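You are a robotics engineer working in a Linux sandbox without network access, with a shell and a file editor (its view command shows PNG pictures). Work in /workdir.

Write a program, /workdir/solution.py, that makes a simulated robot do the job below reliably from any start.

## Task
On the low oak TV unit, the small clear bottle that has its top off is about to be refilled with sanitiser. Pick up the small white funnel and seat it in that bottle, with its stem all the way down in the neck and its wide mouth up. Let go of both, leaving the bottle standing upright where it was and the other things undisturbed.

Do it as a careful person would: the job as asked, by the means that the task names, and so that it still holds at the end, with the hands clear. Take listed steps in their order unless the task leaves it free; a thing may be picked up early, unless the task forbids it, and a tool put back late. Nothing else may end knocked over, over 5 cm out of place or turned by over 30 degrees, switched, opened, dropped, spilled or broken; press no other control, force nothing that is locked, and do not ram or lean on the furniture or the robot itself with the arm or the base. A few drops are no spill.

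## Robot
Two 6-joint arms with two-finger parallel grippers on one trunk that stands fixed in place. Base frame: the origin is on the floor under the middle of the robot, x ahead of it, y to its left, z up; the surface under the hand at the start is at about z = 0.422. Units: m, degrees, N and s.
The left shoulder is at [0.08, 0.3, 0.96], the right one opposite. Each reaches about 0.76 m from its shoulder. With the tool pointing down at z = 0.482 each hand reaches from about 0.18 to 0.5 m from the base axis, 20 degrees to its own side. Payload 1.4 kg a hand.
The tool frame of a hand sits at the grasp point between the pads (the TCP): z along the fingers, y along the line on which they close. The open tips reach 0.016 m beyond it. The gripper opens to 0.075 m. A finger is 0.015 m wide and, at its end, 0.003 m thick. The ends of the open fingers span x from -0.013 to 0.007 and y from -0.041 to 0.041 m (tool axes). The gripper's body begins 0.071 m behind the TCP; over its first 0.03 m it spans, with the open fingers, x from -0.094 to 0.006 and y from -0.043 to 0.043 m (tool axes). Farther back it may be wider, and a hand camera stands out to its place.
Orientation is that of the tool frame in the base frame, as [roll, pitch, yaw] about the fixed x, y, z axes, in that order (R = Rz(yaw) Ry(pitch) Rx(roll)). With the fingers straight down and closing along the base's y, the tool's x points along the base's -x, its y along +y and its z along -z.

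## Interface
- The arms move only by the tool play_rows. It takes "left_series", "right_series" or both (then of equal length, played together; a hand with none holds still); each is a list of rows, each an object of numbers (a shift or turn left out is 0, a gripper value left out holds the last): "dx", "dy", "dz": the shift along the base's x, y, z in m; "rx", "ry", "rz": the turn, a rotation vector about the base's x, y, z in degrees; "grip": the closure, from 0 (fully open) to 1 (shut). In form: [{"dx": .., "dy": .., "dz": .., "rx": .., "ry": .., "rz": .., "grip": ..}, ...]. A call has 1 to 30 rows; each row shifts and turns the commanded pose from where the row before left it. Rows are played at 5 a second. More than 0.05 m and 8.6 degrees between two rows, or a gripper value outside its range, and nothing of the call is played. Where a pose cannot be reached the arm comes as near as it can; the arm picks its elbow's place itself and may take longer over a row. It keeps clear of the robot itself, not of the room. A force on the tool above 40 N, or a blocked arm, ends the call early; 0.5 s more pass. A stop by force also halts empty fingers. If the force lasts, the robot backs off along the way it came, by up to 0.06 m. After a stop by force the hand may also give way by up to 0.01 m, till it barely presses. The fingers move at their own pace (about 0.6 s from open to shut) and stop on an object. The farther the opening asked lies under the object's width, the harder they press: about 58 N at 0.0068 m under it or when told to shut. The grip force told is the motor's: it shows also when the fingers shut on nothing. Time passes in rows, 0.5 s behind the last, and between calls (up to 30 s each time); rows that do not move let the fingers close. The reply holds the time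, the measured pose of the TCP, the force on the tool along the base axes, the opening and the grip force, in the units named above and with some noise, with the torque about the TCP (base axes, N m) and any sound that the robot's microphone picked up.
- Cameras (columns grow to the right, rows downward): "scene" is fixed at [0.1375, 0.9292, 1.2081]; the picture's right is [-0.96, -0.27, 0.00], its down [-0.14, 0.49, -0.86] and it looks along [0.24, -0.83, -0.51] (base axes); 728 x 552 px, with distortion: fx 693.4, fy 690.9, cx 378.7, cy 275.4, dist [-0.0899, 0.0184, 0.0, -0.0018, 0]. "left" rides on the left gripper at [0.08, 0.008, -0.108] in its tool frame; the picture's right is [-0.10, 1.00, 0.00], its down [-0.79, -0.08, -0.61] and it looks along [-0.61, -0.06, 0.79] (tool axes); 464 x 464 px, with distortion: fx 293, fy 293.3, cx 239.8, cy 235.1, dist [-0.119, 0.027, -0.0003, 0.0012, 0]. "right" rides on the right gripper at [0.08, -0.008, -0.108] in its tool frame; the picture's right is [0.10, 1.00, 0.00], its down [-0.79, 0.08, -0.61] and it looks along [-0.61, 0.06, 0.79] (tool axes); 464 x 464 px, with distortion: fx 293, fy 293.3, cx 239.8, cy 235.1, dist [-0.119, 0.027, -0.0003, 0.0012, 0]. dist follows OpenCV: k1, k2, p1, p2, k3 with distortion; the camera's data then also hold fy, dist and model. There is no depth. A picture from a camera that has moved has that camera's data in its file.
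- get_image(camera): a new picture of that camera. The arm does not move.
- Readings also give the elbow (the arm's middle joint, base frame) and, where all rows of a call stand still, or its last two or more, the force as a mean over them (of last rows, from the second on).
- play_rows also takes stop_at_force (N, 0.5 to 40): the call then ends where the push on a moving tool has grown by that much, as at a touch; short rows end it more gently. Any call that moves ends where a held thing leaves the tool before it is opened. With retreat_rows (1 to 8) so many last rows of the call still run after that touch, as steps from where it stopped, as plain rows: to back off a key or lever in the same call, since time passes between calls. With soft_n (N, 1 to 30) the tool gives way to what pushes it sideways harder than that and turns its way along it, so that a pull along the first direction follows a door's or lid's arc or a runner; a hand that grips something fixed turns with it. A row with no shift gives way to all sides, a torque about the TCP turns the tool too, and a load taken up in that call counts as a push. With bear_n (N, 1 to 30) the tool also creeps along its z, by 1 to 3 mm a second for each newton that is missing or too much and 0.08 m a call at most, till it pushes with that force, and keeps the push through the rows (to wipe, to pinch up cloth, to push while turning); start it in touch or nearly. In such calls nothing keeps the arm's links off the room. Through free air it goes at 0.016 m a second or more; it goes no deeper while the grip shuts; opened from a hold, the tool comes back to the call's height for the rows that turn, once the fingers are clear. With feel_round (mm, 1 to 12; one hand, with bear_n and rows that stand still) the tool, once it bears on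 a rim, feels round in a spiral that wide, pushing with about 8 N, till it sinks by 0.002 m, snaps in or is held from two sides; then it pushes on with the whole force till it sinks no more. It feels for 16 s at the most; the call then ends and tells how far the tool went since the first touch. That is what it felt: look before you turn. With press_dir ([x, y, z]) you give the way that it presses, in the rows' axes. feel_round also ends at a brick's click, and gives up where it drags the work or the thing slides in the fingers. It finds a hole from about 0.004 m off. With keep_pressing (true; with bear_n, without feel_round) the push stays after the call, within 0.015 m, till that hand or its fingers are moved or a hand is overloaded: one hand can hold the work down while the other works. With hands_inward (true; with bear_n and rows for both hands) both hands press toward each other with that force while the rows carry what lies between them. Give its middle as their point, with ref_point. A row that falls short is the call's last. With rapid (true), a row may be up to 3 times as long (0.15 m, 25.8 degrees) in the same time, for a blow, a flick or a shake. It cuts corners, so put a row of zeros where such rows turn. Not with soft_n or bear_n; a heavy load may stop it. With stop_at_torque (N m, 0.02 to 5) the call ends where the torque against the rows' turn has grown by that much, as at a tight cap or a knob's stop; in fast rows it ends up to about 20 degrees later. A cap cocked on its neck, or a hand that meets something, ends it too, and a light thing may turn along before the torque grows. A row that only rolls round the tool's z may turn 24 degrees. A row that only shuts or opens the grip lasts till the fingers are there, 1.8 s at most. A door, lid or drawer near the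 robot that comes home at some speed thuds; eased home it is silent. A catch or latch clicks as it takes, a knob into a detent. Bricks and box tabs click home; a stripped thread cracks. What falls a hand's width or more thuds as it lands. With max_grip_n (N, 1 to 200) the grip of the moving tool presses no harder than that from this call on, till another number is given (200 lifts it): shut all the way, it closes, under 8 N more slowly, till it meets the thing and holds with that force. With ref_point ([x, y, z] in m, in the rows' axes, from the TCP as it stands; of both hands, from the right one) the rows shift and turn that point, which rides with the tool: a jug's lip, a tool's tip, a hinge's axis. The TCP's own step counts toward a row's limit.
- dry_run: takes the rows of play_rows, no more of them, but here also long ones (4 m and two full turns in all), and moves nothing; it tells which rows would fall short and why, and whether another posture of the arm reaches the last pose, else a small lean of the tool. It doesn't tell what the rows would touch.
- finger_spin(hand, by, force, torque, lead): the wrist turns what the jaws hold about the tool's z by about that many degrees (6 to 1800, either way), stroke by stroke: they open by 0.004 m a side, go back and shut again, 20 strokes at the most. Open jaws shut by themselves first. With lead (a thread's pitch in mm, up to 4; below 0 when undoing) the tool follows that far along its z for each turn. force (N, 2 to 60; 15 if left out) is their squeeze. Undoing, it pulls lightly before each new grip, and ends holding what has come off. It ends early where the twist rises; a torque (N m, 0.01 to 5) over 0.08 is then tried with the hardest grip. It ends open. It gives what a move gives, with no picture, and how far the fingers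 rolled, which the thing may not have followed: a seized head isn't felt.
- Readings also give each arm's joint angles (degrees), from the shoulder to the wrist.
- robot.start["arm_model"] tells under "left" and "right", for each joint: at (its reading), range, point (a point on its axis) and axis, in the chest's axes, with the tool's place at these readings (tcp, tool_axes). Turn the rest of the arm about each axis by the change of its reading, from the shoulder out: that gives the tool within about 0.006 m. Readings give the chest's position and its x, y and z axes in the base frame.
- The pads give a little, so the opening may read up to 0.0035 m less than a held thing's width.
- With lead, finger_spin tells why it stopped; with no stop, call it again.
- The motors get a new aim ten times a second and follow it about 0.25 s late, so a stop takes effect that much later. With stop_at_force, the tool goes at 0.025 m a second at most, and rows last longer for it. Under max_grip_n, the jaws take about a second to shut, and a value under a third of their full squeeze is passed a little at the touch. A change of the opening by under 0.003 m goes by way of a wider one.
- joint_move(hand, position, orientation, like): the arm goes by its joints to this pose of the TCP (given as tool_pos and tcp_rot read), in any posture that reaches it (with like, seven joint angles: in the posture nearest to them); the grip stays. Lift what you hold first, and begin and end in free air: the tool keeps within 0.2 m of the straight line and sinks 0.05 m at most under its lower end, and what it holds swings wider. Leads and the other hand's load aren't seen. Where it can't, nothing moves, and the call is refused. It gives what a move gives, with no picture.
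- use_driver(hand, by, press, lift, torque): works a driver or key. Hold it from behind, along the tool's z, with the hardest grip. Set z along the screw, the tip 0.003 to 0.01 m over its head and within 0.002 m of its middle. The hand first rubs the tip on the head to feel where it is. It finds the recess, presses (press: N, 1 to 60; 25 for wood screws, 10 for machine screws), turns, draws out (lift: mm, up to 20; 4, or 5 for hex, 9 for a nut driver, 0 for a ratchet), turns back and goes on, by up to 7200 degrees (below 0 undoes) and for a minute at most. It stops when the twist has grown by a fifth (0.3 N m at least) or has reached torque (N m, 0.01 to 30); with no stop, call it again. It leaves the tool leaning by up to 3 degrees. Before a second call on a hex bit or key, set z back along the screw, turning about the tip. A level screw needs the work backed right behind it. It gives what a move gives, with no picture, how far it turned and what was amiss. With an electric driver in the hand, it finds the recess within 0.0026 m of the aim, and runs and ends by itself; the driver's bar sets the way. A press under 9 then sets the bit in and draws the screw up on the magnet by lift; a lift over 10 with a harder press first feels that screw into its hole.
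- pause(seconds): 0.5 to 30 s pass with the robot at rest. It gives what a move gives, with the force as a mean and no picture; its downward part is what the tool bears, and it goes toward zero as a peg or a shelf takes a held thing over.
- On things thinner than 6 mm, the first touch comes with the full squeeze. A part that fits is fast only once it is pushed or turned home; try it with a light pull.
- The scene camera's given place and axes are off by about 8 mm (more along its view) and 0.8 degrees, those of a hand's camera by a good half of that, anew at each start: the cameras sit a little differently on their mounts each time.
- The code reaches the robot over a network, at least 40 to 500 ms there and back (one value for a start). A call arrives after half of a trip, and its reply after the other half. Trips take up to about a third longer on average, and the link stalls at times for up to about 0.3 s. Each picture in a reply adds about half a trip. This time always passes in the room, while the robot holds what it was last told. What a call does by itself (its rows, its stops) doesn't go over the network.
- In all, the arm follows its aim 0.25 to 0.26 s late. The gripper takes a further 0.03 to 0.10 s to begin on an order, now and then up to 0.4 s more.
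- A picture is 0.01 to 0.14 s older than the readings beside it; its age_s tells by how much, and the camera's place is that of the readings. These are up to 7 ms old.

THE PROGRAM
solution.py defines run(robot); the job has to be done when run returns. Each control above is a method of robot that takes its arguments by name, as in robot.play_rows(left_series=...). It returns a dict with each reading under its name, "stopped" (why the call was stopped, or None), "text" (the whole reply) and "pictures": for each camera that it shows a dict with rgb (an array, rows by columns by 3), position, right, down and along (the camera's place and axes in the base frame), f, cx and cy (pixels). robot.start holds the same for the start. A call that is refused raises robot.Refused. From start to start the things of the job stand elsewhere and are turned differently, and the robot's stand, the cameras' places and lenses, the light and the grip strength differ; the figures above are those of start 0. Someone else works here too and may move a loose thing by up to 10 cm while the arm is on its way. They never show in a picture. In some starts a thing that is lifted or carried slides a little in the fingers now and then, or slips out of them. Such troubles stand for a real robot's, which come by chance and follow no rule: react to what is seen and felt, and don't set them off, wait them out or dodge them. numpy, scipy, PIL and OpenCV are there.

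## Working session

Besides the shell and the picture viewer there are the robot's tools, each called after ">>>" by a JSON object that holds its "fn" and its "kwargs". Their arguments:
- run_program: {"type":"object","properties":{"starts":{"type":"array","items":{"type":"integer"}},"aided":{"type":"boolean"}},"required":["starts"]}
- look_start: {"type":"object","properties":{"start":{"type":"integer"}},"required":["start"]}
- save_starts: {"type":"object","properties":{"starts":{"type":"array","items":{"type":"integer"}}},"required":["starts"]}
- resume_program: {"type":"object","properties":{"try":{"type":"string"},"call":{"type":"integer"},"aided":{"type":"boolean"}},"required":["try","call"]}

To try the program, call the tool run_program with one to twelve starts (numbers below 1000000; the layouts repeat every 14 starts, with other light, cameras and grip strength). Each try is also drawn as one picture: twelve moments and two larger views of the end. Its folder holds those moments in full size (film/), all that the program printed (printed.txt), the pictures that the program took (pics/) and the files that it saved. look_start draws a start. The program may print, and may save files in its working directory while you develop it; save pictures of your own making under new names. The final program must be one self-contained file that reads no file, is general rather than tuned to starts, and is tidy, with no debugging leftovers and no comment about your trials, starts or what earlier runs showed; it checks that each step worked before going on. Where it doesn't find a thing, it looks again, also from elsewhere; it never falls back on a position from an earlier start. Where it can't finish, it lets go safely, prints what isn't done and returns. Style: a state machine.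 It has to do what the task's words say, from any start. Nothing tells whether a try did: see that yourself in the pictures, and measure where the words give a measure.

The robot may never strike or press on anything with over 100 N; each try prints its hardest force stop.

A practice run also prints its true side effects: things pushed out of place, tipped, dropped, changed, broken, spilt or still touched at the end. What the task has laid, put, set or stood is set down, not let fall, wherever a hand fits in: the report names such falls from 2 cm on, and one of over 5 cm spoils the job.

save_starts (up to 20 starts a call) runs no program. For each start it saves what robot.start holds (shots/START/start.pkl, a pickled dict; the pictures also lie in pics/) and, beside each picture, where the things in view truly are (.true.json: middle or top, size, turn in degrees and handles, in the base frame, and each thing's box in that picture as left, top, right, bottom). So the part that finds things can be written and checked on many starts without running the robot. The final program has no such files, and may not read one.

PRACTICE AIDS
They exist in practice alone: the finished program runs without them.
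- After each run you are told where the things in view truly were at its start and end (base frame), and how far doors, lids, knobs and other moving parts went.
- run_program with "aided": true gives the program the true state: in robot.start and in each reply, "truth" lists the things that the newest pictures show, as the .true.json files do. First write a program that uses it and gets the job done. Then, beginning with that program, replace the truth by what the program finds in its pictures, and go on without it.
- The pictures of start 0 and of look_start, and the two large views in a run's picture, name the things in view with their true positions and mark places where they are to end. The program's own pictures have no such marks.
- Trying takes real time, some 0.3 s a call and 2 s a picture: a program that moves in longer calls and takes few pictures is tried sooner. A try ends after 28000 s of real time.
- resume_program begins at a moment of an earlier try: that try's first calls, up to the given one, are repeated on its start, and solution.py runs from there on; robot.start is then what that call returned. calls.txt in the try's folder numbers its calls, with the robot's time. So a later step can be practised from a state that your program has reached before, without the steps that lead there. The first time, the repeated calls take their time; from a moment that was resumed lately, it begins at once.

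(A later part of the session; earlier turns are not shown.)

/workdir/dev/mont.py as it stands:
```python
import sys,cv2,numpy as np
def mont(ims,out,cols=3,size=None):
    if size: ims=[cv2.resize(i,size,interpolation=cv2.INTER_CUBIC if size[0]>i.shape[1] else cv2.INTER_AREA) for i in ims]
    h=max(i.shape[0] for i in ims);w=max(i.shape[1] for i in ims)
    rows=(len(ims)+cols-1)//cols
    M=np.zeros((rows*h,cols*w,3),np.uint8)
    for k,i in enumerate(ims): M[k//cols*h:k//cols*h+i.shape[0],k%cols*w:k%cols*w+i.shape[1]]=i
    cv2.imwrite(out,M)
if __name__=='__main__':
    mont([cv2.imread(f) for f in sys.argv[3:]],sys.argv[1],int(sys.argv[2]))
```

```bash
cd /workdir && cat src/d_arm.py src/e_room.py
```

```text
# ---------------------------------------------------------------- the arms

GRIP_FORCE = 6
ROW_TIME = 0.2

# One finger in the tool frame, in mm, with y counted outward from its pad.
FINGER_EDGES = (
    [(-4.2, 0, 15), (-9.7, 0, 9), (-16.9, 0, 0), (-23, 0, -9), (-29.2, 0, -19), (-35.2, 0, -28)],
    [(7, 4.5, 13), (7, 6, 5), (7, 7.5, -5), (7, 10.7, -15), (7, 15, -25), (7, 19.1, -35)],
)
FINGER_HULL = np.array([(7, 0, 16), (-5, 0, 16), (7, 4, 15), (7, 0, -62), (7, 28, -62), (-55, 0, -62)]) / 1000
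FINGER_FRAME = np.vstack([FINGER_HULL[:3] * 1000] + [along_lines(chain, 4)[0] for chain in (
    [(7, 0, -62), (7, 0, 16), (-5, 0, 16), (-35, 0, -28), (-60, 0, -50), (-94, 0, -60), (-94, 20, -60),
     (-40, 35, -62), (7, 35, -62), (7, 17, -30), (7, 4, 15)],
    [(-40, 35, -62), (-20, 12, -20)])]) / 1000
# Balls (x, y, z, radius) round the gripper's body, its shaft, and the camera on its stalk.
HAND_BALLS = np.array(
    [(x, y, -86, 17) for x in (-8, -43, -80) for y in (-30, 0, 30)]
    + [(-43, 0, z, 31) for z in (-120, -150, -180)]
    + [(x, 0, -126, 9) for x in (0, 20, 40, 60)] + [(86, 0, -116, 24)]) / 1000


def both_fingers(points, gap):
    moved = points + np.multiply.outer(gap, [[0, 0.5, 0]])
    return np.stack([moved, moved * [1, -1, 1]], -3)


class Stopped(Exception):
    """A move was ended early by the robot."""


class Arm:
    """One arm: its kinematics, and moves that allow for the friction in its joints.

    Joint angles here are: bearing, upper arm from the vertical, elbow's bend, wrist's bend,
    wrist's side bend and roll. Tool axes are the true ones, which differ from those read by `skew`.
    """

    USUAL_LAG = np.radians([0.1, 0.75, 0.3, 0.45, 0.2, 0.3])  # a joint stops this far short of its aim

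    def __init__(self, robot, name):
        self.robot, self.name = robot, name
        model = robot.start["arm_model"][name]
        moving = [0, 1, 3, 4, 5, 6]
        chest = np.array(robot.start["chest position"])
        points, tcp = np.array(model["point"])[moving] + chest, np.array(model["tcp"]) + chest
        tool = Rotation.from_matrix(np.array(model["tool_axes"]).T).as_matrix()
        wrist = points[5] + tool[:, 2] * ((points[4] - points[5]) @ tool[:, 2])
        self.base = at_height(points[0], points[1, 2])
        self.links = length(np.diff([self.base, *points[1:4], wrist], axis=0))
        self.wrist = (wrist - tcp) @ tool
        self.skew = np.eye(3)
        at = self.solve(tcp, tool)[0]
        signs = np.sign(dot(self.chain(at)[3], np.array(model["axis"])[moving]))
        spans = np.radians(np.array(model["range"]) - np.array(model["at"])[:, None])[moving]
        self.limits = np.sort(at[:, None] + signs[:, None] * spans).T
        self.lag = np.array([-self.USUAL_LAG, self.USUAL_LAG])
        self.mount = None  # how far the camera sits from its given place, in the tool frame
        self.finger_views = []
        self.read(robot.start)
        self.aim = self.joints
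        view = View(robot.start["pictures"][name])
        self.camera_pos, self.camera_axes = (view.pos - self.pos) @ self.read_rot, self.read_rot.T @ view.axes

    def read(self, reply):
        self.pos = np.array(reply[self.name + "_tool_pos"], float)
        self.read_rot = Rotation.from_euler("xyz", reply[self.name + "_tcp_rot"], degrees=True).as_matrix()
        self.gap = reply[self.name + "_finger_gap"]

    @property
    def rot(self):
        return self.read_rot @ self.skew

    @property
    def joints(self):
        return self.solve(self.pos, self.rot)[0]

    def to_tool(self, pose):
        return Pose((pose.pos - self.pos) @ self.rot, pose.axis @ self.rot)

    def from_tool(self, pose):
        return Pose(self.pos + self.rot @ pose.pos, self.rot @ pose.axis)

    def solve(self, pos, rot):
        """Joint angles for tool poses, and the reach that is left at each."""
        rot = rot @ self.skew.T
        wrist = pos + rot @ self.wrist - self.base
        around = np.arctan2(wrist[..., 1], wrist[..., 0])
        ahead, side = bearing(around), bearing(around + np.pi / 2)
        z = rot[..., 2]
        pitch = np.arctan2(dot(z, ahead), z[..., 2]) % (2 * np.pi)
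        side_bend = np.arcsin(np.clip(dot(z, side), -1, 1))
        level_y = unit(side - z * dot(z, side)[..., None])
        roll = np.arctan2(dot(np.cross(level_y, rot[..., 1]), z), dot(level_y, rot[..., 1]))
        offset, upper, fore, last = self.links
        out = dot(wrist, ahead) - offset - last * np.sin(pitch)
        rise = wrist[..., 2] - last * np.cos(pitch)
        span = np.hypot(out, rise)
        elbow = np.arccos(np.clip((span ** 2 - upper ** 2 - fore ** 2) / (2 * upper * fore), -1, 1))
        shoulder = np.arctan2(out, rise) - np.arctan2(fore * np.sin(elbow), upper + fore * np.cos(elbow))
        joints = np.stack([around, shoulder, elbow, pitch - shoulder - elbow, side_bend, roll], -1)
        return joints, upper + fore - span

    def chain(self, joints):
        """Tool position and axes as they would be read, then the joints' places and axes."""
        around, shoulder, elbow, bend, side_bend, roll = np.moveaxis(joints, -1, 0)[..., None]
        ahead, side = bearing(around[..., 0]), bearing(around[..., 0] + np.pi / 2)
        places = [self.base + 0 * ahead]
        for link, pitch in zip(self.links, (np.pi / 2, shoulder, shoulder + elbow, shoulder + elbow + bend)):
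            way = ahead * np.sin(pitch) + UP * np.cos(pitch)
            places.append(places[-1] + link * way)
        z = way * np.cos(side_bend) + side * np.sin(side_bend)
        level_y = side * np.cos(side_bend) - way * np.sin(side_bend)
        y = level_y * np.cos(roll) + np.cross(z, level_y) * np.sin(roll)
        rot = np.stack([np.cross(y, z), y, z], -1)
        axes = [UP + 0 * ahead, side, side, side, np.cross(way, side), z]
        return places[-1] - rot @ self.wrist, rot, np.stack(places + places[-1:], -2), np.stack(axes, -2)

    def can_take(self, joints, spare):
        margin = np.radians(4)
        return (spare > 0.002) & np.all((joints > self.limits[0] + margin) & (joints < self.limits[1] - margin), -1)

    def balls(self, joints, gap):
        """Centres and radii of balls that cover the fingers, the hand and the forearm."""
        pos, rot, places, axes = self.chain(joints)
        fingers = both_fingers(FINGER_FRAME, gap + np.zeros(len(pos))).reshape(len(pos), -1, 3)
        hand = [pos[:, None] + part @ np.swapaxes(rot @ self.skew, 1, 2) for part in (fingers, HAND_BALLS[:, :3])]
        elbow, bend, wrist = (places[:, k] for k in (2, 3, 4))
        motor = wrist - 0.058 * axes[:, 4]
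        links = [motor, (motor + bend) / 2] + [bend + (elbow - bend) * share for share in (0, 0.2, 0.4, 0.6)]
        radii = np.r_[np.zeros(fingers.shape[1]), HAND_BALLS[:, 3], np.full(len(links), 0.045)]
        return np.concatenate(hand + [np.stack(links, 1)], 1), radii

    def line(self, pos, rot, start=None):
        """Joint angles along a straight move, and whether the arm can make it."""
        start_pos, start_rot = start or (self.pos, self.rot)
        shares = np.linspace(0, 1, 9)[:, None]
        rots = turn(shares * Rotation.from_matrix(rot @ start_rot.T).as_rotvec()) @ start_rot
        joints, spare = self.solve(start_pos + shares * (pos - start_pos), rots)
        return joints, self.can_take(joints, spare)[1:].all()

    def play(self, rows, **options):
        for first in range(0, len(rows), 30):
            reply = self.robot.play_rows(**{self.name + "_series": rows[first:first + 30]}, **options)
            self.read(reply)
            if reply["stopped"]:
                self.aim = self.joints
                raise Stopped(reply["stopped"])

    def follow(self, path, speed):
        """Move along a path of joint angles, aiming each joint ahead by what it will lag."""
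        path = np.vstack([self.joints, path])
        pos, rot = self.chain(path)[:2]
        turned = Rotation.from_matrix(rot[1:] @ np.swapaxes(rot[:-1], -1, -2)).magnitude()
        times = np.r_[0, np.cumsum(np.maximum(length(np.diff(pos, axis=0)) / speed, turned / np.radians(25)))]
        moments = np.linspace(0, times[-1], 2 + int(times[-1] / ROW_TIME))
        steps = np.column_stack([np.interp(moments, times, angles) for angles in path.T])
        aims, lead = [self.aim], self.aim - self.joints
        for before, after in zip(steps, steps[1:]):
            lead = np.clip(lead + np.clip(6 * (after - before), -self.USUAL_LAG * 2, self.USUAL_LAG * 2), *self.lag)
            aims.append(after + lead)
        pos, rot = self.chain(np.array(aims))[:2]
        turns = Rotation.from_matrix(rot[1:] @ np.swapaxes(rot[:-1], -1, -2)).as_rotvec(degrees=True)
        rows = [dict(zip(("dx", "dy", "dz", "rx", "ry", "rz"), row))
                for row in np.hstack([np.diff(pos, axis=0), turns]).tolist()]
        self.aim = aims[-1]
        self.play(rows + [{"dx": 0.0}] * 2)
        trace("follow", move=self.chain(path[-1])[0] - self.chain(path[0])[0], miss=self.pos - self.chain(path[-1])[0], jm=np.degrees(self.joints - path[-1]) / 1000, lag=np.degrees(self.aim - self.joints) / 1000)
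        pressed = (lead == self.lag) & (np.abs(steps[-1] - steps[-2]) > 1e-4)
        self.lag += 0.6 * pressed * (self.aim - self.joints - self.lag)
        self.lag = np.clip(self.lag, np.outer([-2.5, 0], self.USUAL_LAG), np.outer([0, 2.5], self.USUAL_LAG))
        self.aim = self.joints + np.clip(self.aim - self.joints, -4 * self.USUAL_LAG, 4 * self.USUAL_LAG)

    def move(self, pos, rot=None, speed=0.04):
        path, possible = self.line(pos, self.rot if rot is None else rot)
        if possible:
            self.follow(path, speed)
        return possible

    def trim(self, point, target, ways, tolerance=0.0006):
        """Bring a point that rides with the tool to a target, along two ways, by the wrist, which sticks least."""
        local = (point - self.pos) @ self.rot
        for _ in range(6):
            point = self.pos + self.rot @ local
            miss = (target - point) @ ways
            if length(miss) < tolerance:
                break
            places, axes = self.chain(self.joints)[2:]
            reach = np.cross(axes[3:5], point - places[3:5]) @ ways
            change = np.linalg.solve(reach @ reach.T + 4e-4 * np.eye(2), reach @ miss)
            self.follow(self.joints + np.r_[0, 0, 0, change, 0], 0.02)

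    def set_fingers(self, gap):
        self.play([{"grip": 1 - gap / OPEN_GAP}] + [{"dx": 0.0}] * 3, max_grip_n=GRIP_FORCE)

    def look(self):
        """A picture from this hand, with the camera put where it truly is and the hand blanked."""
        view = View(self.robot.get_image(camera=self.name)["pictures"][self.name])
        self.read_rot = view.axes @ self.camera_axes.T
        self.pos = view.pos - self.read_rot @ self.camera_pos
        view.pos, view.axes = self.camera_pos, self.camera_axes
        if self.gap > 0.06 and len(self.finger_views) < 4:
            self.finger_views.append(finger_scores(view, self.gap))
            scores = np.sum(self.finger_views, axis=0)
            self.mount = MOUNT_SHIFTS[scores > scores.max() - 0.01 * len(self.finger_views)].mean(axis=0)
        view.pos = view.pos + self.mount
        for finger in both_fingers(FINGER_HULL, self.gap):
            view.blank(finger)
        view.blank(lattice([0.007, -0.06], [-0.075, 0.075], [-0.062, -0.1]))
        view.pos, view.axes = self.pos + self.rot @ view.pos, self.rot @ view.axes
        return view

    def level(self, view, upright):
        """Correct the tool's axes and the view by the seen axis of something that stands upright."""
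        fix = turn(turn_onto(upright, UP))
        self.skew = self.read_rot.T @ fix @ self.rot
        view.pos, view.axes = self.pos + fix @ (view.pos - self.pos), fix @ view.axes
        return lambda pose: Pose(self.pos + fix @ (pose.pos - self.pos), fix @ pose.axis)


MOUNT_SHIFTS = lattice(np.arange(-10, 10.1, 1), np.arange(-8, 8.1, 0.5), np.arange(-13, 13.1, 1)) / 1000


def finger_scores(view, gap):
    """How well the fingers' edges fit a picture, given in the tool frame, for each shift of the camera."""
    brightness = view.rgb.mean(axis=2)
    scores = 0
    for edge, outward in zip(FINGER_EDGES, (-1, 1)):
        for points, side in zip(both_fingers(along_lines(edge, 2)[0] / 1000, gap), (1, -1)):
            pixels = view.project(points - MOUNT_SHIFTS[:, None])
            across = unit(view.project(points + [0, 0.001 * side * outward, 0]) - view.project(points))
            inner, outer = sample(view.rgb, pixels - across), sample(view.rgb, pixels + across)
            dark = (sample(brightness, pixels - 4 * across) < 90) & (sample(view.wood, pixels - 4 * across) < 0.5)
            contrast = length(outer - inner)
            scores += (dark * contrast / (contrast + 25)).mean(axis=1) / 4
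    return scores - 0.01 * dot(MOUNT_SHIFTS, MOUNT_SHIFTS) / 0.006 ** 2


# ---------------------------------------------------------------- the room

Sighting = namedtuple("Sighting", "kind score pose picture")
Post = namedtuple("Post", "top radius")  # an upright cylinder that is to be kept clear of

STANCES = [STANDING, UPSIDE_DOWN] + [lying(angle) for angle in np.arange(24) * np.pi / 12]
PINK = 0.033  # a bottle whose top is pinker than this has its cap on


def sightings(view, picture):
    found = {"funnel": scan(view, FUNNEL, STANCES), "bottle": scan(view, BOTTLE, [BOTTLE_STANDING]),
             "pump": scan_pump(view)}
    return [Sighting(kind, score, pose, picture) for kind in found for score, pose in found[kind][:5]]


def register(seen, count):
    """How far each picture's things lie from their mean place, since no camera is quite true."""
    base = np.bincount([s.picture for s in seen], [s.score ** 3 for s in seen], count).argmax()
    shifts, weights = np.zeros((count, 3)), np.zeros(count)
    for picture in range(count):
        pairs = [(a, b) for a in seen for b in seen if (a.picture, b.picture, a.kind) == (picture, base, b.kind)]
        if pairs:
            gaps = np.array([a.pose.pos - b.pose.pos for a, b in pairs]) * LEVEL
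            trust = np.array([a.score * b.score for a, b in pairs]) * np.exp(-(length(gaps) / 0.055) ** 2)
            votes = trust * np.exp(-(length(gaps[:, None] - gaps) / 0.015) ** 2)
            votes = votes[votes.sum(axis=1).argmax()]
            if votes.sum() > 0.15:
                shifts[picture], weights[picture] = votes @ gaps / votes.sum(), min(votes.sum(), 1.0)
    return shifts - weights @ shifts / max(weights.sum(), 1e-6)


class Room:
    """What stands on the table, put together from several pictures."""

    def __init__(self, views):
        seen = [s for picture, view in enumerate(views) for s in sightings(view, picture)]
        shifts = register(seen, len(views))
        self.wall = find_wall(list(zip(views, shifts)))
        self.funnel, self.bottle, self.posts = None, None, []
        taken = []
        for group in self._group(seen, shifts):
            kind, axis = group[0].kind, unit(np.sum([s.pose.axis for s in group], axis=0))
            pos = np.mean([s.pose.pos - shifts[s.picture] for s in group], axis=0)
            if any(length((pos - other) * LEVEL) < 0.028 for other in taken):
                continue
            taken.append(pos)
            if kind == "pump":
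                self.posts += [Post(at_height(pos, TABLE_Z + 0.2), 0.045), Post(at_height(pos, TABLE_Z + 0.25), 0.035)]
            elif kind == "funnel":
                self.funnel = self.funnel or Pose(at_height(pos, group[0].pose.pos[2]), axis)
            else:
                pinkness = [cap_pinkness(views[s.picture], s.pose) for s in group]
                if self.bottle is None and np.median([p for p in pinkness if p is not None] or [1]) < PINK:
                    self.bottle = Pose(pos, UP)
                else:
                    self.posts.append(Post(pos + UP * 0.033, 0.018))

    @staticmethod
    def _group(seen, shifts):
        """Sightings of one thing from different sides, the surest things first."""
        groups = []
        for s in sorted(seen, key=lambda s: -s.score):
            for group in groups:
                apart = s.pose.pos - shifts[s.picture] - group[0].pose.pos + shifts[group[0].picture]
                if s.kind == group[0].kind and length(apart) < 0.022 and s.pose.axis @ group[0].pose.axis > 0.85:
                    group.append(s)
                    break
            else:
                groups.append([s])
        sure = [group for group in groups if len(group) > 1 and group[0].score > 0.62]
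        return sorted(sure, key=lambda group: -sum(s.score - 0.5 for s in group))

    def shift(self, by):
        by = by * LEVEL
        self.posts = [Post(top + by, radius) for top, radius in self.posts]
        self.bottle = self.bottle and Pose(self.bottle.pos + by, self.bottle.axis)
        self.wall = self.wall and (self.wall[0], self.wall[1] + self.wall[0] @ by)

    def clearance(self, centres, radii, spare_bottle=True):
        """The least gap between each set of balls and the wall, the trunk and the things."""
        x, z = centres[..., 0], centres[..., 2]
        gaps = [np.maximum(x - 0.14, np.abs(z - 0.86) - 0.07), length(centres * LEVEL) - 0.11]
        if self.wall:
            gaps.append(self.wall[1] - centres @ self.wall[0])
        for top, radius in self.posts + [Post(self.bottle.pos, 0.016)] * bool(spare_bottle and self.bottle):
            beside, above = length((centres - top) * LEVEL) - radius, z - top[2]
            gaps.append(np.hypot(np.maximum(beside, 0), np.maximum(above, 0)))
        return (np.min(gaps, axis=0) - radii).min(axis=-1)
```

```bash
cd /workdir && cat src/f_plan.py; cat dev/build.py dev/hook.py dev/util.py
```

```text
# ---------------------------------------------------------------- grips and plans

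SPINS = np.radians(np.arange(0, 360, 4.0))
STAND_OFF = 0.085  # from a place of work to where the hand first looks at it
FINGER_LINE = unit(np.array([0.3, 0.0, 0.95]))  # the way the fingers point, in the tool frame
WALL_SLOPE = np.radians(32)  # of the funnel's wall near the rim, from its axis
STOP_COST = 10  # what putting the funnel down on the way weighs against awkward poses

# A way to hold the funnel: its pose in the tool frame, the fingers' opening round it, and what speaks against it.
Grip = namedtuple("Grip", "hold opening cost")
Leg = namedtuple("Leg", "arm grip target")  # an arm grips the funnel so and takes it there


def across_rim(slant, depth, cost):
    """Both fingers outside the rim, so far beyond it and leaning so far from the funnel's axis."""
    middle = np.array([0.001, 0.0, 0.016]) - depth * FINGER_LINE
    return Grip(Pose(middle, np.array([-np.sin(slant), 0.0, -np.cos(slant)])), 0.061, cost)


def on_wall(slant, side):
    """One finger in the mouth and one outside, leaning so far along the wall."""
    down_wall, outward = np.array([np.sin(slant), 0.0, np.cos(slant)]), np.array([0.0, side, 0.0])
    sine, cosine = np.sin(WALL_SLOPE), np.cos(WALL_SLOPE)
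    middle = np.array([0.001, 0.0, 0.016]) - 0.011 * FINGER_LINE - FUNNEL_RADIUS * (cosine * outward - sine * down_wall)
    return Grip(Pose(middle, -cosine * down_wall - sine * outward), 0.022, 3 + (slant - 0.3) ** 2 * 4)


GRIPS = ([across_rim(slant, 0.014, 0) for slant in np.radians(np.arange(10, 62, 4))]
         + [across_rim(slant, 0.008, 1.5) for slant in np.radians(np.arange(-30, 135, 6))]
         + [on_wall(slant, side) for slant in np.radians(np.arange(-12, 50, 10)) for side in (1, -1)])


def seated_in(bottle):
    return Pose(bottle.pos + bottle.axis * SEAT, bottle.axis)


def on_table(funnel):
    return funnel.pos[2] < TABLE_Z + BOTTLE_HEIGHT - 0.015


def way_out(rot):
    """The direction in which the hand leaves a place: between straight up and straight back."""
    return unit(UP - rot[..., 2])


def tool_poses(room, arm, grips, target):
    """For each grip, the tool's poses round the axis of a funnel at the target, and how awkward each is."""
    frames = np.array([frame_along(grip.hold.axis).T for grip in grips])
    rots = frame_along(target.axis) @ turn(SPINS[:, None] * UP) @ frames[:, None]
    pos = target.pos - np.einsum("gsij,gj->gsi", rots, [grip.hold.pos for grip in grips])
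    joints, spare = arm.solve(pos, rots)
    back_joints, back_spare = arm.solve(pos + STAND_OFF * way_out(rots), rots)
    camera_rise = np.degrees(np.arcsin(unit(pos + rots @ arm.camera_pos - target.pos)[..., 2]))
    able = arm.can_take(joints, spare) & arm.can_take(back_joints, back_spare) & (rots[..., 2, 2] < -0.3)
    if not on_table(target):
        able &= (camera_rise > -5) & (camera_rise < 55)
    costs = np.full(able.shape, np.inf)
    if able.any():
        openings = np.array([grip.opening for grip in grips])[np.nonzero(able)[0]]
        centres, radii = arm.balls(joints[able], openings)
        over_table = (centres[..., 2] - radii - 0.008 * (radii > 0)).min(axis=1) - TABLE_Z
        gap = np.minimum(room.clearance(centres, radii, spare_bottle=on_table(target)),
                         room.clearance(*arm.balls(back_joints[able], OPEN_GAP)) + 0.005)
        wants = [(0.035 - spare[able]) / 0.015, (0.05 - gap) / 0.016, (0.012 - over_table) / 0.005,
                 np.abs(joints[able][:, 4]) / 0.8, np.abs(joints[able][:, 5]) / 2, (15 - camera_rise[able]) / 15,
                 (camera_rise[able] - 30) / 20 * (not on_table(target))]
        costs[able] = np.where((gap > 0.008) & (over_table > 0), np.sum(np.maximum(wants, 0) ** 2, axis=0), np.inf)
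    return pos, rots, costs


def best_pose(room, arm, grip, target):
    """The least awkward tool pose for the target, or None."""
    pos, rots, costs = (values[0] for values in tool_poses(room, arm, [grip], target))
    return (pos[costs.argmin()], rots[costs.argmin()]) if np.isfinite(costs.min()) else None


def resting_places(room):
    """Ways to put the funnel down between the things, and so surely on the table."""
    things = np.array([post.top for post in room.posts] + [room.bottle.pos]) * LEVEL
    here = room.funnel.pos * LEVEL
    spots = []
    for spot in (here + (things - here) * np.arange(0, 0.9, 0.05)[:, None, None]).reshape(-1, 3):
        if length(things - spot).min() > 0.058 and all(length(other - spot) > 0.03 for other in spots):
            spots.append(spot)
    stances = [STANDING] + [lying(angle) for angle in np.arange(12) * np.pi / 6]
    return [Pose(spot + stance.pos + 0.012 * stance.axis * LEVEL, stance.axis) for spot in spots for stance in stances]


def plan(room, arms, holding=None):
    """The first leg of the easiest way to the bottle, with stops on the table where no grip serves both ends."""
    options = [(arm, grip) for arm in arms for grip in GRIPS]
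    dislike = np.array([grip.cost for _, grip in options])

    def costs(target):
        return np.concatenate([tool_poses(room, arm, GRIPS, target)[2].min(axis=1) for arm in arms])

    def first_legs(target, at_target):
        return [tool_poses(room, holding[0], holding[1:], target)[2].min()] if holding else at_start + at_target

    at_start = 0 if holding else dislike + costs(room.funnel)
    if np.min(at_start) == np.inf:
        return None
    targets = [seated_in(room.bottle)]
    table = [costs(targets[0])]
    if np.min(first_legs(targets[0], table[0])) > STOP_COST + np.min(at_start) + table[0].min() + 2:
        targets += resting_places(room)
        table += [costs(target) for target in targets[1:]]
    table = np.array(table)
    legs = (dislike + table[:, None] + table).min(axis=-1) + STOP_COST
    rest = np.r_[0, np.full(len(targets) - 1, np.inf)]
    for _ in range(3):
        rest = np.minimum(rest, (legs + rest).min(axis=1))
    total = np.array([first_legs(*pair) for pair in zip(targets, table)]) + rest[:, None]
    target, option = np.unravel_index(total.argmin(), total.shape)
    trace("cost", total=round(total.min(), 1), rest=round(rest[target], 1))
    return Leg(*(holding or options[option]), targets[target]) if np.isfinite(total.min()) else None
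import glob,sys
src=''.join(open(f).read() for f in sorted(glob.glob('/workdir/src/*.py')))
open('/workdir/dev/core.py','w').write(src)
if len(sys.argv)>1:
    open('/workdir/solution.py','w').write(src+''.join('\n\n'+open(f).read() for f in sys.argv[1:] if f!='final'))
import pickle as _pk, time as _tm, traceback as _tb
_LOG = []; _TR = open("trace.txt", "w") if __name__ != "core" else None
_LAST = {}; _COUNT = {}; _MAX_SURVEYS = 5
def _f(v, k=1000): return "[" + " ".join("%.1f" % (x * k) for x in v) + "]"
def _p(p):
    if not p: return "None"
    if p.axis[2] > .9: return _f(p.pos) + _f(np.degrees(p.axis[:2]), 1)
    return _f(p.pos) + "<yaw %.0f tilt %.0f>" % (np.degrees(np.arctan2(p.axis[1], p.axis[0])), np.degrees(np.arccos(p.axis[2])))
def _say(*a):
    print(*a, file=_TR, flush=True)
def _truth():
    out = ""
    for t in _LAST.get("truth", []):
        if t["name"] == "small funnel": out += " TF%s t%s" % ([round(c * 1000) for c in t["centre"]], t["tilt"])
        if t["name"] == "small white-topped spray bottle": out += " TB%s t%s" % ([round(c * 1000) for c in t["centre"][:2]], t["tilt"])
    return out
def trace(tag, **k):
    n = len(_LOG)
    if tag == "state":
        a = k["job"].arm
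        _COUNT[k["name"]] = _COUNT.get(k["name"], 0) + 1
        if _COUNT.get("survey", 0) > _MAX_SURVEYS or _COUNT.get("insert", 0) > 3: raise RuntimeError("dev abort")
        _say("== %s call %d t=%.0f %s %s gap %.1f held %s" % (k["name"], n, _LAST.get("clock", 0), a.name, _f(a.pos), a.gap * 1000, _p(k["job"].held)))
    elif tag in ("find_near", "track"):
        _say("  #%d %s %s %.2f %s d%s" % (n, tag, "F" if k["shape"] is FUNNEL else "B", k["agree"], _p(k["pose"]), _f(k["pose"].pos - k["expected"].pos) if k["pose"] else ""), _truth())
        _FITS.append((n, tag, "F" if k["shape"] is FUNNEL else "B", k["view"].pos, k["view"].axes, k["pose"] and tuple(k["pose"]), k["agree"], tuple(k["expected"])))
    elif tag == "room":
        r = k["room"]
        _FITS.append((n, "room", "R", [(v.pos, v.axes, np.packbits(v.free > .5)) for v in k["views"]], None, None, 0, None))
        _say("  room F", _p(r.funnel), "B", _p(r.bottle), [_f(p.top) for p in r.posts], r.wall and (round(np.degrees(np.arctan2(r.wall[0][1], r.wall[0][0]))), round(r.wall[1], 3)), _truth())
    elif tag == "plan":
        l = k["leg"]
        _say("  plan", l and (l.arm.name, "A" if l.grip.opening > .03 else "B", _f(l.grip.hold.pos), _f(l.grip.hold.axis, 100), round(np.degrees(np.arctan2(-l.grip.hold.axis[0], -l.grip.hold.axis[2]))), _p(l.target)))
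    else:
        _say("  " + tag, *["%s %s" % (a, _p(b) if isinstance(b, Pose) else _f(b) if isinstance(b, np.ndarray) else b) for a, b in k.items()])
_FITS = []
class _Spy:
    def __init__(self, robot): self._r = robot; self.start = robot.start; self.Refused = robot.Refused
    def __getattr__(self, name):
        def call(**k):
            r = getattr(self._r, name)(**k)
            _LAST.update({a: r[a] for a in ("truth", "clock") if a in r})
            _LOG.append((name, k, _slim(r)))
            return r
        return call
def _slim(r):
    r = dict(r)
    r["pictures"] = {c: {a: b for a, b in p.items() if a != "rgb"} for c, p in (r.get("pictures") or {}).items()}
    return r
_run = run
def run(robot):
    t0 = _tm.process_time()
    try:
        _run(_Spy(robot))
    except Exception:
        _say(_tb.format_exc()); print(_tb.format_exc()[-60:])
    finally:
        _say("cpu %.0f" % (_tm.process_time() - t0))
        _pk.dump(dict(start=_slim(robot.start), log=_LOG, fits=_FITS), open("log.pkl", "wb"))
import sys,pickle,json,time;sys.path.insert(0,'/workdir/dev')
from core import *
from mont import mont
np.set_printoptions(precision=1,suppress=True,linewidth=220)
FN,BN='small funnel','small white-topped spray bottle'
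def load(s):
    d=pickle.load(open(f'/workdir/shots/{s}/start.pkl','rb'));T={}
    for c in('scene','left','right'):
        for t in json.load(open(f'/workdir/shots/{s}/pics/000_{c}.true.json'))['things']:T[t['name']]=t
    return d,T
def draw(view,items,size=450,half=None,flip=False,gamma=.7):
    UV=[]
    for shape,pose in items:
        P,N,K=shape.edges(pose,view.pos,.0025);UV.append((view.project(P),K))
    a=np.vstack([u for u,k in UV]);c=(a.min(0)+a.max(0))/2
    half=half or np.abs(a-c).max()*1.25;k=size/2/half*(-1 if flip else 1)
    M=np.array([[k,0,size/2-k*c[0]],[0,k,size/2-k*c[1]]])
    im=cv2.warpAffine((255*(view.rgb/255)**gamma).astype(np.uint8)[...,::-1].copy(),M,(size,size),flags=cv2.INTER_CUBIC)
    for uv,K in UV:
        for u,kk in zip((uv-c)*k+size/2,K): cv2.circle(im,tuple(int(x*16) for x in u),16,(0,255,0) if kk=='outline' else (0,0,255),-1,cv2.LINE_AA,4)
    return im
import glob,os
def runlog(run):
    return pickle.load(open(f'/workdir/runs/{run}/log.pkl','rb'))
def picture(run,n,L=None):
    L=L or runlog(run); name,k,r=L['log'][n-1]; c=k['camera']; p=dict(r['pictures'][c])
    fs=glob.glob(f'/workdir/data/{run}/*.png') or glob.glob(f'/workdir/runs/{run}/pics/*.png')
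    fs=sorted(fs,key=lambda f:int(os.path.basename(f).split('_')[0]))
    total=sum(x[0]=='get_image' for x in L['log']); i=sum(x[0]=='get_image' for x in L['log'][:n-1])
    f=fs[len(fs)-total+i]; assert f.endswith(c+'.png'),f
    p['rgb']=cv2.imread(f)[...,::-1].copy()
    return p,{t['name']:t for t in r.get('truth',[])}
def fitview(run,n,L=None):
    L=L or runlog(run); p,T=picture(run,n,L); v=View(p); fs=[f for f in L['fits'] if f[0]==n]
    if fs: v.pos,v.axes=fs[-1][3],fs[-1][4]
    return v,{f[2]:Pose(*f[5]) for f in fs if f[5]},T
def crop(v,point,k=4,size=480,gamma=.8,flip=True):
    c=v.project(point); k=-k if flip else k
    M=np.array([[k,0,size/2-k*c[0]],[0,k,size/2-k*c[1]]])
    return cv2.warpAffine((255*(v.rgb/255)**gamma).astype(np.uint8)[...,::-1].copy(),M,(size,size),flags=cv2.INTER_CUBIC)
```

```bash
cd /workdir && cat src/g_job.py
```

```text
# ---------------------------------------------------------------- the job

# Where each hand looks over the table from, as (x, y, z, heading, tilt); it waits at the first.
LOOKOUTS = {
    "left": [(0.31, 0.33, 0.80, -35, 0), (0.42, 0.10, 0.78, -20, 5), (0.33, 0.02, 0.78, 0, -8)],
    "right": [(0.28, -0.30, 0.80, 40, 0), (0.36, -0.10, 0.78, 25, 0), (0.46, -0.02, 0.78, 20, 10)],
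}
SURE = 0.55  # a fit counts if so many of its edges are in the picture


def lookout(arm, number):
    *pos, heading, tilt = LOOKOUTS[arm.name][number]
    return np.array(pos), Rotation.from_euler("yz", [180 - tilt, heading], degrees=True).as_matrix()


def find_near(view, shape, expected, span, hidden_by=None):
    """The pose of a thing on the table within the span of where it is expected, or None."""
    area = (expected.pos[:2] - span, expected.pos[:2] + span)
    yaws = [0] if expected.axis[2] > 0.9 else [-0.25, 0, 0.25]
    fits = []
    for yaw in yaws:
        stances = [Pose(UP * (expected.pos[2] + rise), turn(UP * yaw) @ expected.axis) for rise in (-0.012, 0, 0.012)]
        fits += [fit(view, shape, guess, hidden_by=hidden_by) for _, guess in scan(view, shape, stances, area, 0.35)[:3]]
    if shape is BOTTLE:
        fits = [f for f in fits if (cap_pinkness(view, f[0]) or 0) < PINK]
    pose, agree = max(fits, key=lambda f: f[1], default=(None, 0))
    trace("find_near", view=view, shape=shape, pose=pose, agree=agree, expected=expected)
    return pose if agree > SURE else None


def track(view, shape, expected, pivot=None, hidden_by=None):
    """The pose of a thing that is about where it is expected, or has swung round a pivot; else None."""
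    steps = np.arange(-0.009, 0.0091, 0.001)
    shifts = lattice(steps, steps, [0.0]) @ frame_along(unit(expected.pos - view.pos)).T

    def refined(guess):
        scores = match(view, shape, guess, shifts, on_wood=False, hidden_by=hidden_by)
        return fit(view, shape, Pose(guess.pos + shifts[scores.argmax()], guess.axis), 0.008, 5.0, hidden_by)

    fits = [fit(view, shape, expected, 0.008, 5.0, hidden_by), refined(expected)]
    if pivot is not None and max(agree for _, agree in fits) < 0.8:
        steps = np.radians([-42, -28, -14, 0, 14, 28, 42])
        for swing in turn(lattice(steps, steps, [0.0]) @ frame_along(expected.axis).T):
            fits.append(refined(Pose(pivot + swing @ (expected.pos - pivot), swing @ expected.axis)))
    pose, agree = max(fits, key=lambda f: f[1])
    trace("track", view=view, shape=shape, pose=pose, agree=agree, expected=expected)
    return pose if agree > SURE else None


def resting(funnel):
    """The stance on the table that is nearest to a funnel's seen pose."""
    return STANDING if funnel.axis[2] > 0.8 else lying(np.arctan2(funnel.axis[1], funnel.axis[0]))


class Job:
    """The state machine. Each state is a method that gives the next state."""

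    def __init__(self, robot):
        self.robot = robot
        self.arms = [Arm(robot, "left"), Arm(robot, "right")]
        self.arm = self.arms[0]  # the one at work
        self.room = None
        self.leg = None
        self.held = None  # the funnel's pose in the tool frame while it is gripped
        self.doubted = None  # where the funnel was mapped when the hand last found it elsewhere
        self.misses = 0  # surveys in a row that led to no plan

    def run(self):
        state = self.survey
        for _ in range(70):
            trace("state", name=state.__name__, job=self)
            try:
                state = state()
            except Stopped as stop:
                trace("stopped", why=str(stop))
                state = self.recover
            if state is None:
                return
        self.give_up()

    # ------------------------------------------------------------ moves

    def travel(self, arm, pos, rot):
        """Go up, across and down, as low as the things on the table allow."""
        options = []
        for height in (0.61, 0.66, 0.72, 0.78):
            start, end = (at_height(p, max(p[2], height)) for p in (arm.pos, pos))
            rise, can_rise = arm.line(start, arm.rot)
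            sink, can_sink = arm.line(pos, rot, (end, rot))
            across = np.linspace(rise[-1], sink[0], 20)
            gap = self.room.clearance(*arm.balls(across, OPEN_GAP)).min() if self.room else height - 0.78
            options.append((can_rise and can_sink, min(gap, 0.04), -height, np.vstack([rise, across, sink])))
        arm.follow(max(options, key=lambda option: option[:3])[3], 0.08 if self.held else 0.12)

    def bring(self, hold, target, offset):
        """Move straight, turning the hand as little as may be, till the hold is at the target plus the offset."""
        arm = self.arm
        rot = turn(turn_onto(arm.rot @ hold.axis, target.axis)) @ arm.rot
        return arm.move(target.pos + offset - rot @ hold.pos, rot)

    def back_off(self):
        arm = self.arm
        arm.move(arm.pos + 0.022 * (UP if self.held else -arm.rot @ FINGER_LINE))
        arm.move(arm.pos + 0.06 * way_out(arm.rot))

    def let_go(self):
        self.held = None
        self.arm.set_fingers(self.leg.grip.opening)
        self.back_off()
        self.arm.set_fingers(OPEN_GAP)

    def see_held(self, view):
        """Measure anew how the funnel sits in the fingers."""
        funnel = track(view, FUNNEL, self.arm.from_tool(self.held), pivot=self.arm.pos)
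        if funnel:
            self.held = self.arm.to_tool(funnel)
        return funnel

    def note_funnel(self, view, funnel):
        """Keep the funnel's place on the table, and square the hand's axes by it if it stands."""
        if funnel.axis[2] > 0.9:
            funnel = self.arm.level(view, funnel.axis)(funnel)
        self.room.funnel = funnel

    # ------------------------------------------------------------ states

    def survey(self):
        """Look over the table from both hands and the fixed camera."""
        arms = sorted(self.arms, key=lambda arm: arm is not self.arm)
        views = []
        for number in range(2 + min(self.misses, 1)):
            for arm in arms:
                self.travel(arm, *lookout(arm, number))
                views.append(self.levelled_view(arm))
                if number:
                    self.travel(arm, *lookout(arm, 0))
        views.append(View(self.robot.get_image(camera="scene")["pictures"]["scene"]))
        self.room = Room(views)
        trace("room", room=self.room, views=views)
        return self.choose

    def levelled_view(self, arm):
        view = arm.look()
        fits = [fit(view, BOTTLE, guess, reaches=(3, 2, 1.5, 1.5)) for _, guess in scan(view, BOTTLE, [BOTTLE_STANDING])[:3]]
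        axes = [pose.axis for pose, agree in fits if agree > 0.5]
        if axes:
            arm.level(view, unit(np.sum(axes, axis=0) + 0.5 * UP))
        return view

    def choose(self):
        """Plan the next leg: which hand, which grip, and where to."""
        found = self.room.funnel and self.room.bottle
        leg = found and plan(self.room, self.arms, self.held and (self.arm, self.leg.grip._replace(hold=self.held)))
        trace("plan", leg=leg)
        if not leg:
            self.misses += 1
            return self.survey if self.misses < 3 else self.give_up
        self.leg, self.misses = leg, 0
        if leg.arm is not self.arm:
            self.travel(self.arm, *lookout(self.arm, 0))
            self.arm = leg.arm
        return self.carry if self.held else self.approach

    def approach(self):
        """Bring the open hand near the funnel and find it from there."""
        arm, room = self.arm, self.room
        mapped = room.funnel
        pos, rot = best_pose(room, arm, self.leg.grip, mapped)
        self.travel(arm, pos + STAND_OFF * way_out(rot), rot)
        view = arm.look()
        funnel = find_near(view, FUNNEL, mapped, 0.05)
        if not funnel:
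            return self.survey
        self.note_funnel(view, funnel)
        confirmed = self.doubted is not None and length(mapped.pos - self.doubted) < 0.015
        if length((room.funnel.pos - mapped.pos) * LEVEL) > 0.025 and not confirmed:
            self.doubted = mapped.pos
            return self.survey
        room.shift(room.funnel.pos - mapped.pos)
        return self.reach

    def reach(self):
        """Bring the fingers round the funnel's rim, looking on the way."""
        arm, room = self.arm, self.room
        self.doubted = room.funnel.pos
        leg = plan(room, self.arms)
        trace("plan", leg=leg)
        if not leg or leg.arm is not arm:
            return self.choose
        self.leg, hold = leg, leg.grip.hold
        pos, rot = best_pose(room, arm, leg.grip, room.funnel)
        self.travel(arm, pos + STAND_OFF * way_out(rot), rot)
        arm.set_fingers(leg.grip.opening)
        for offset in (STAND_OFF * way_out(rot), 0.05 * way_out(rot), -0.022 * rot @ FINGER_LINE, 0 * UP):
            moved = self.bring(hold, room.funnel, offset)
            view = arm.look()
            funnel = moved and track(view, FUNNEL, room.funnel)
            if not funnel:
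                self.let_go()
                return self.survey
            self.note_funnel(view, funnel)
        return self.grip

    def grip(self):
        """Centre the fingers on the rim, close them lightly and see that they hold it."""
        arm, room, hold = self.arm, self.room, self.leg.grip.hold
        for _ in range(3):
            miss = arm.to_tool(room.funnel).pos - hold.pos
            trace("grip", miss=miss)
            if np.all(np.abs(miss) < [0.0025, 0.001, 0.003]):
                break
            if abs(miss[2]) > 0.003:
                arm.move(arm.pos + arm.rot @ miss, speed=0.02)
            arm.trim(arm.from_tool(hold).pos, room.funnel.pos, arm.rot[:, :2])
            room.funnel = track(arm.look(), FUNNEL, room.funnel) or room.funnel
        self.held = arm.to_tool(room.funnel)
        arm.set_fingers(0.0)
        trace("shut", gap=arm.gap)
        arm.move(arm.pos + UP * 0.02)
        if not self.see_held(arm.look()) or length(self.held.pos - hold.pos) > 0.014:
            self.let_go()
            return self.survey
        return self.carry

    def carry(self):
        """Take the funnel to just before its target, and find the bottle from there."""
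        arm, room = self.arm, self.room
        target = self.leg.target if on_table(self.leg.target) else seated_in(room.bottle)
        goal = best_pose(room, arm, self.leg.grip._replace(hold=self.held), target)
        if goal is None:
            return self.choose
        self.travel(arm, goal[0] + STAND_OFF * way_out(goal[1]), goal[1])
        view = arm.look()
        funnel = self.see_held(view)
        if on_table(target):
            return self.set_down
        bottle = find_near(view, BOTTLE, room.bottle, 0.12, hidden_by=funnel)
        if not bottle:
            return self.survey
        bottle = arm.level(view, bottle.axis)(bottle)
        moved = length((bottle.pos - room.bottle.pos) * LEVEL) > 0.025
        room.bottle = bottle
        return self.choose if moved else self.insert

    def sight_neck(self):
        """See funnel and bottle in one picture; gives how far the bottle has moved, or None."""
        view = self.arm.look()
        funnel = self.see_held(view)
        bottle = funnel and track(view, BOTTLE, self.room.bottle, hidden_by=funnel)
        if bottle:
            moved = length(bottle.pos - self.room.bottle.pos)
            self.room.bottle = bottle
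            return moved
        return None

    def stem_at_neck(self):
        """The point of the funnel's axis that is nearest to the bottle's mouth, at most its tip."""
        funnel = self.arm.from_tool(self.held)
        return funnel.pos - funnel.axis * min(FUNNEL_HEIGHT, (funnel.pos - self.room.bottle.pos) @ funnel.axis)

    def insert(self):
        """Lower the stem into the neck in short steps, centring it before each."""
        arm, room = self.arm, self.room
        for height in (0.058, 0.042, 0.032, 0.023, 0.015, 0.007, 0.001):
            if height > 0.04:
                moved = self.bring(self.held, seated_in(room.bottle), room.bottle.axis * height)
            else:
                drop = (arm.from_tool(self.held).pos - seated_in(room.bottle).pos)[2] - height
                moved = arm.move(arm.pos - UP * drop, speed=0.015)
                trace("drift", miss=self.stem_at_neck() - room.bottle.pos)
                arm.trim(self.stem_at_neck(), room.bottle.pos, np.eye(3)[:, :2])
            for _ in range(4):
                shift = self.sight_neck() if moved else None
                if shift is None or (height < 0.03 and shift > 0.004):
                    arm.move(arm.pos + UP * 0.02)
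                    self.back_off()
                    return self.choose
                trace("insert", height=height, miss=self.stem_at_neck() - room.bottle.pos)
                if height > 0.05 or length((self.stem_at_neck() - room.bottle.pos) * LEVEL) < 0.0012:
                    break
                arm.trim(self.stem_at_neck(), room.bottle.pos, np.eye(3)[:, :2])
        self.let_go()
        return self.check

    def set_down(self):
        """Put the funnel on the table, for a new grip or for the other hand."""
        arm, target = self.arm, self.leg.target
        error = self.room.funnel.pos[2] - resting(self.room.funnel).pos[2]
        for height in (0.03, 0.01, -0.001):
            self.bring(self.held, target, UP * (error + height))
            self.see_held(arm.look())
        self.let_go()
        return self.survey

    def check(self):
        """See that the funnel sits deep and upright in the bottle, which stands upright."""
        view = self.arm.look()
        funnel = track(view, FUNNEL, seated_in(self.room.bottle))
        bottle = funnel and track(view, BOTTLE, self.room.bottle, hidden_by=funnel)
        trace("check", funnel=funnel, bottle=bottle)
        return self.finish

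    def finish(self):
        self.travel(self.arm, *lookout(self.arm, 0))
        print("The funnel is seated in the bottle.")

    def recover(self):
        """After a stopped move: note whether the funnel is still held, get clear and look again."""
        if self.held and self.arm.gap > 0.001:
            self.back_off()
            return self.choose
        self.let_go()
        return self.survey

    def give_up(self):
        print("Not done: the funnel is not seated in the bottle.")


def run(robot):
    Job(robot).run()
```

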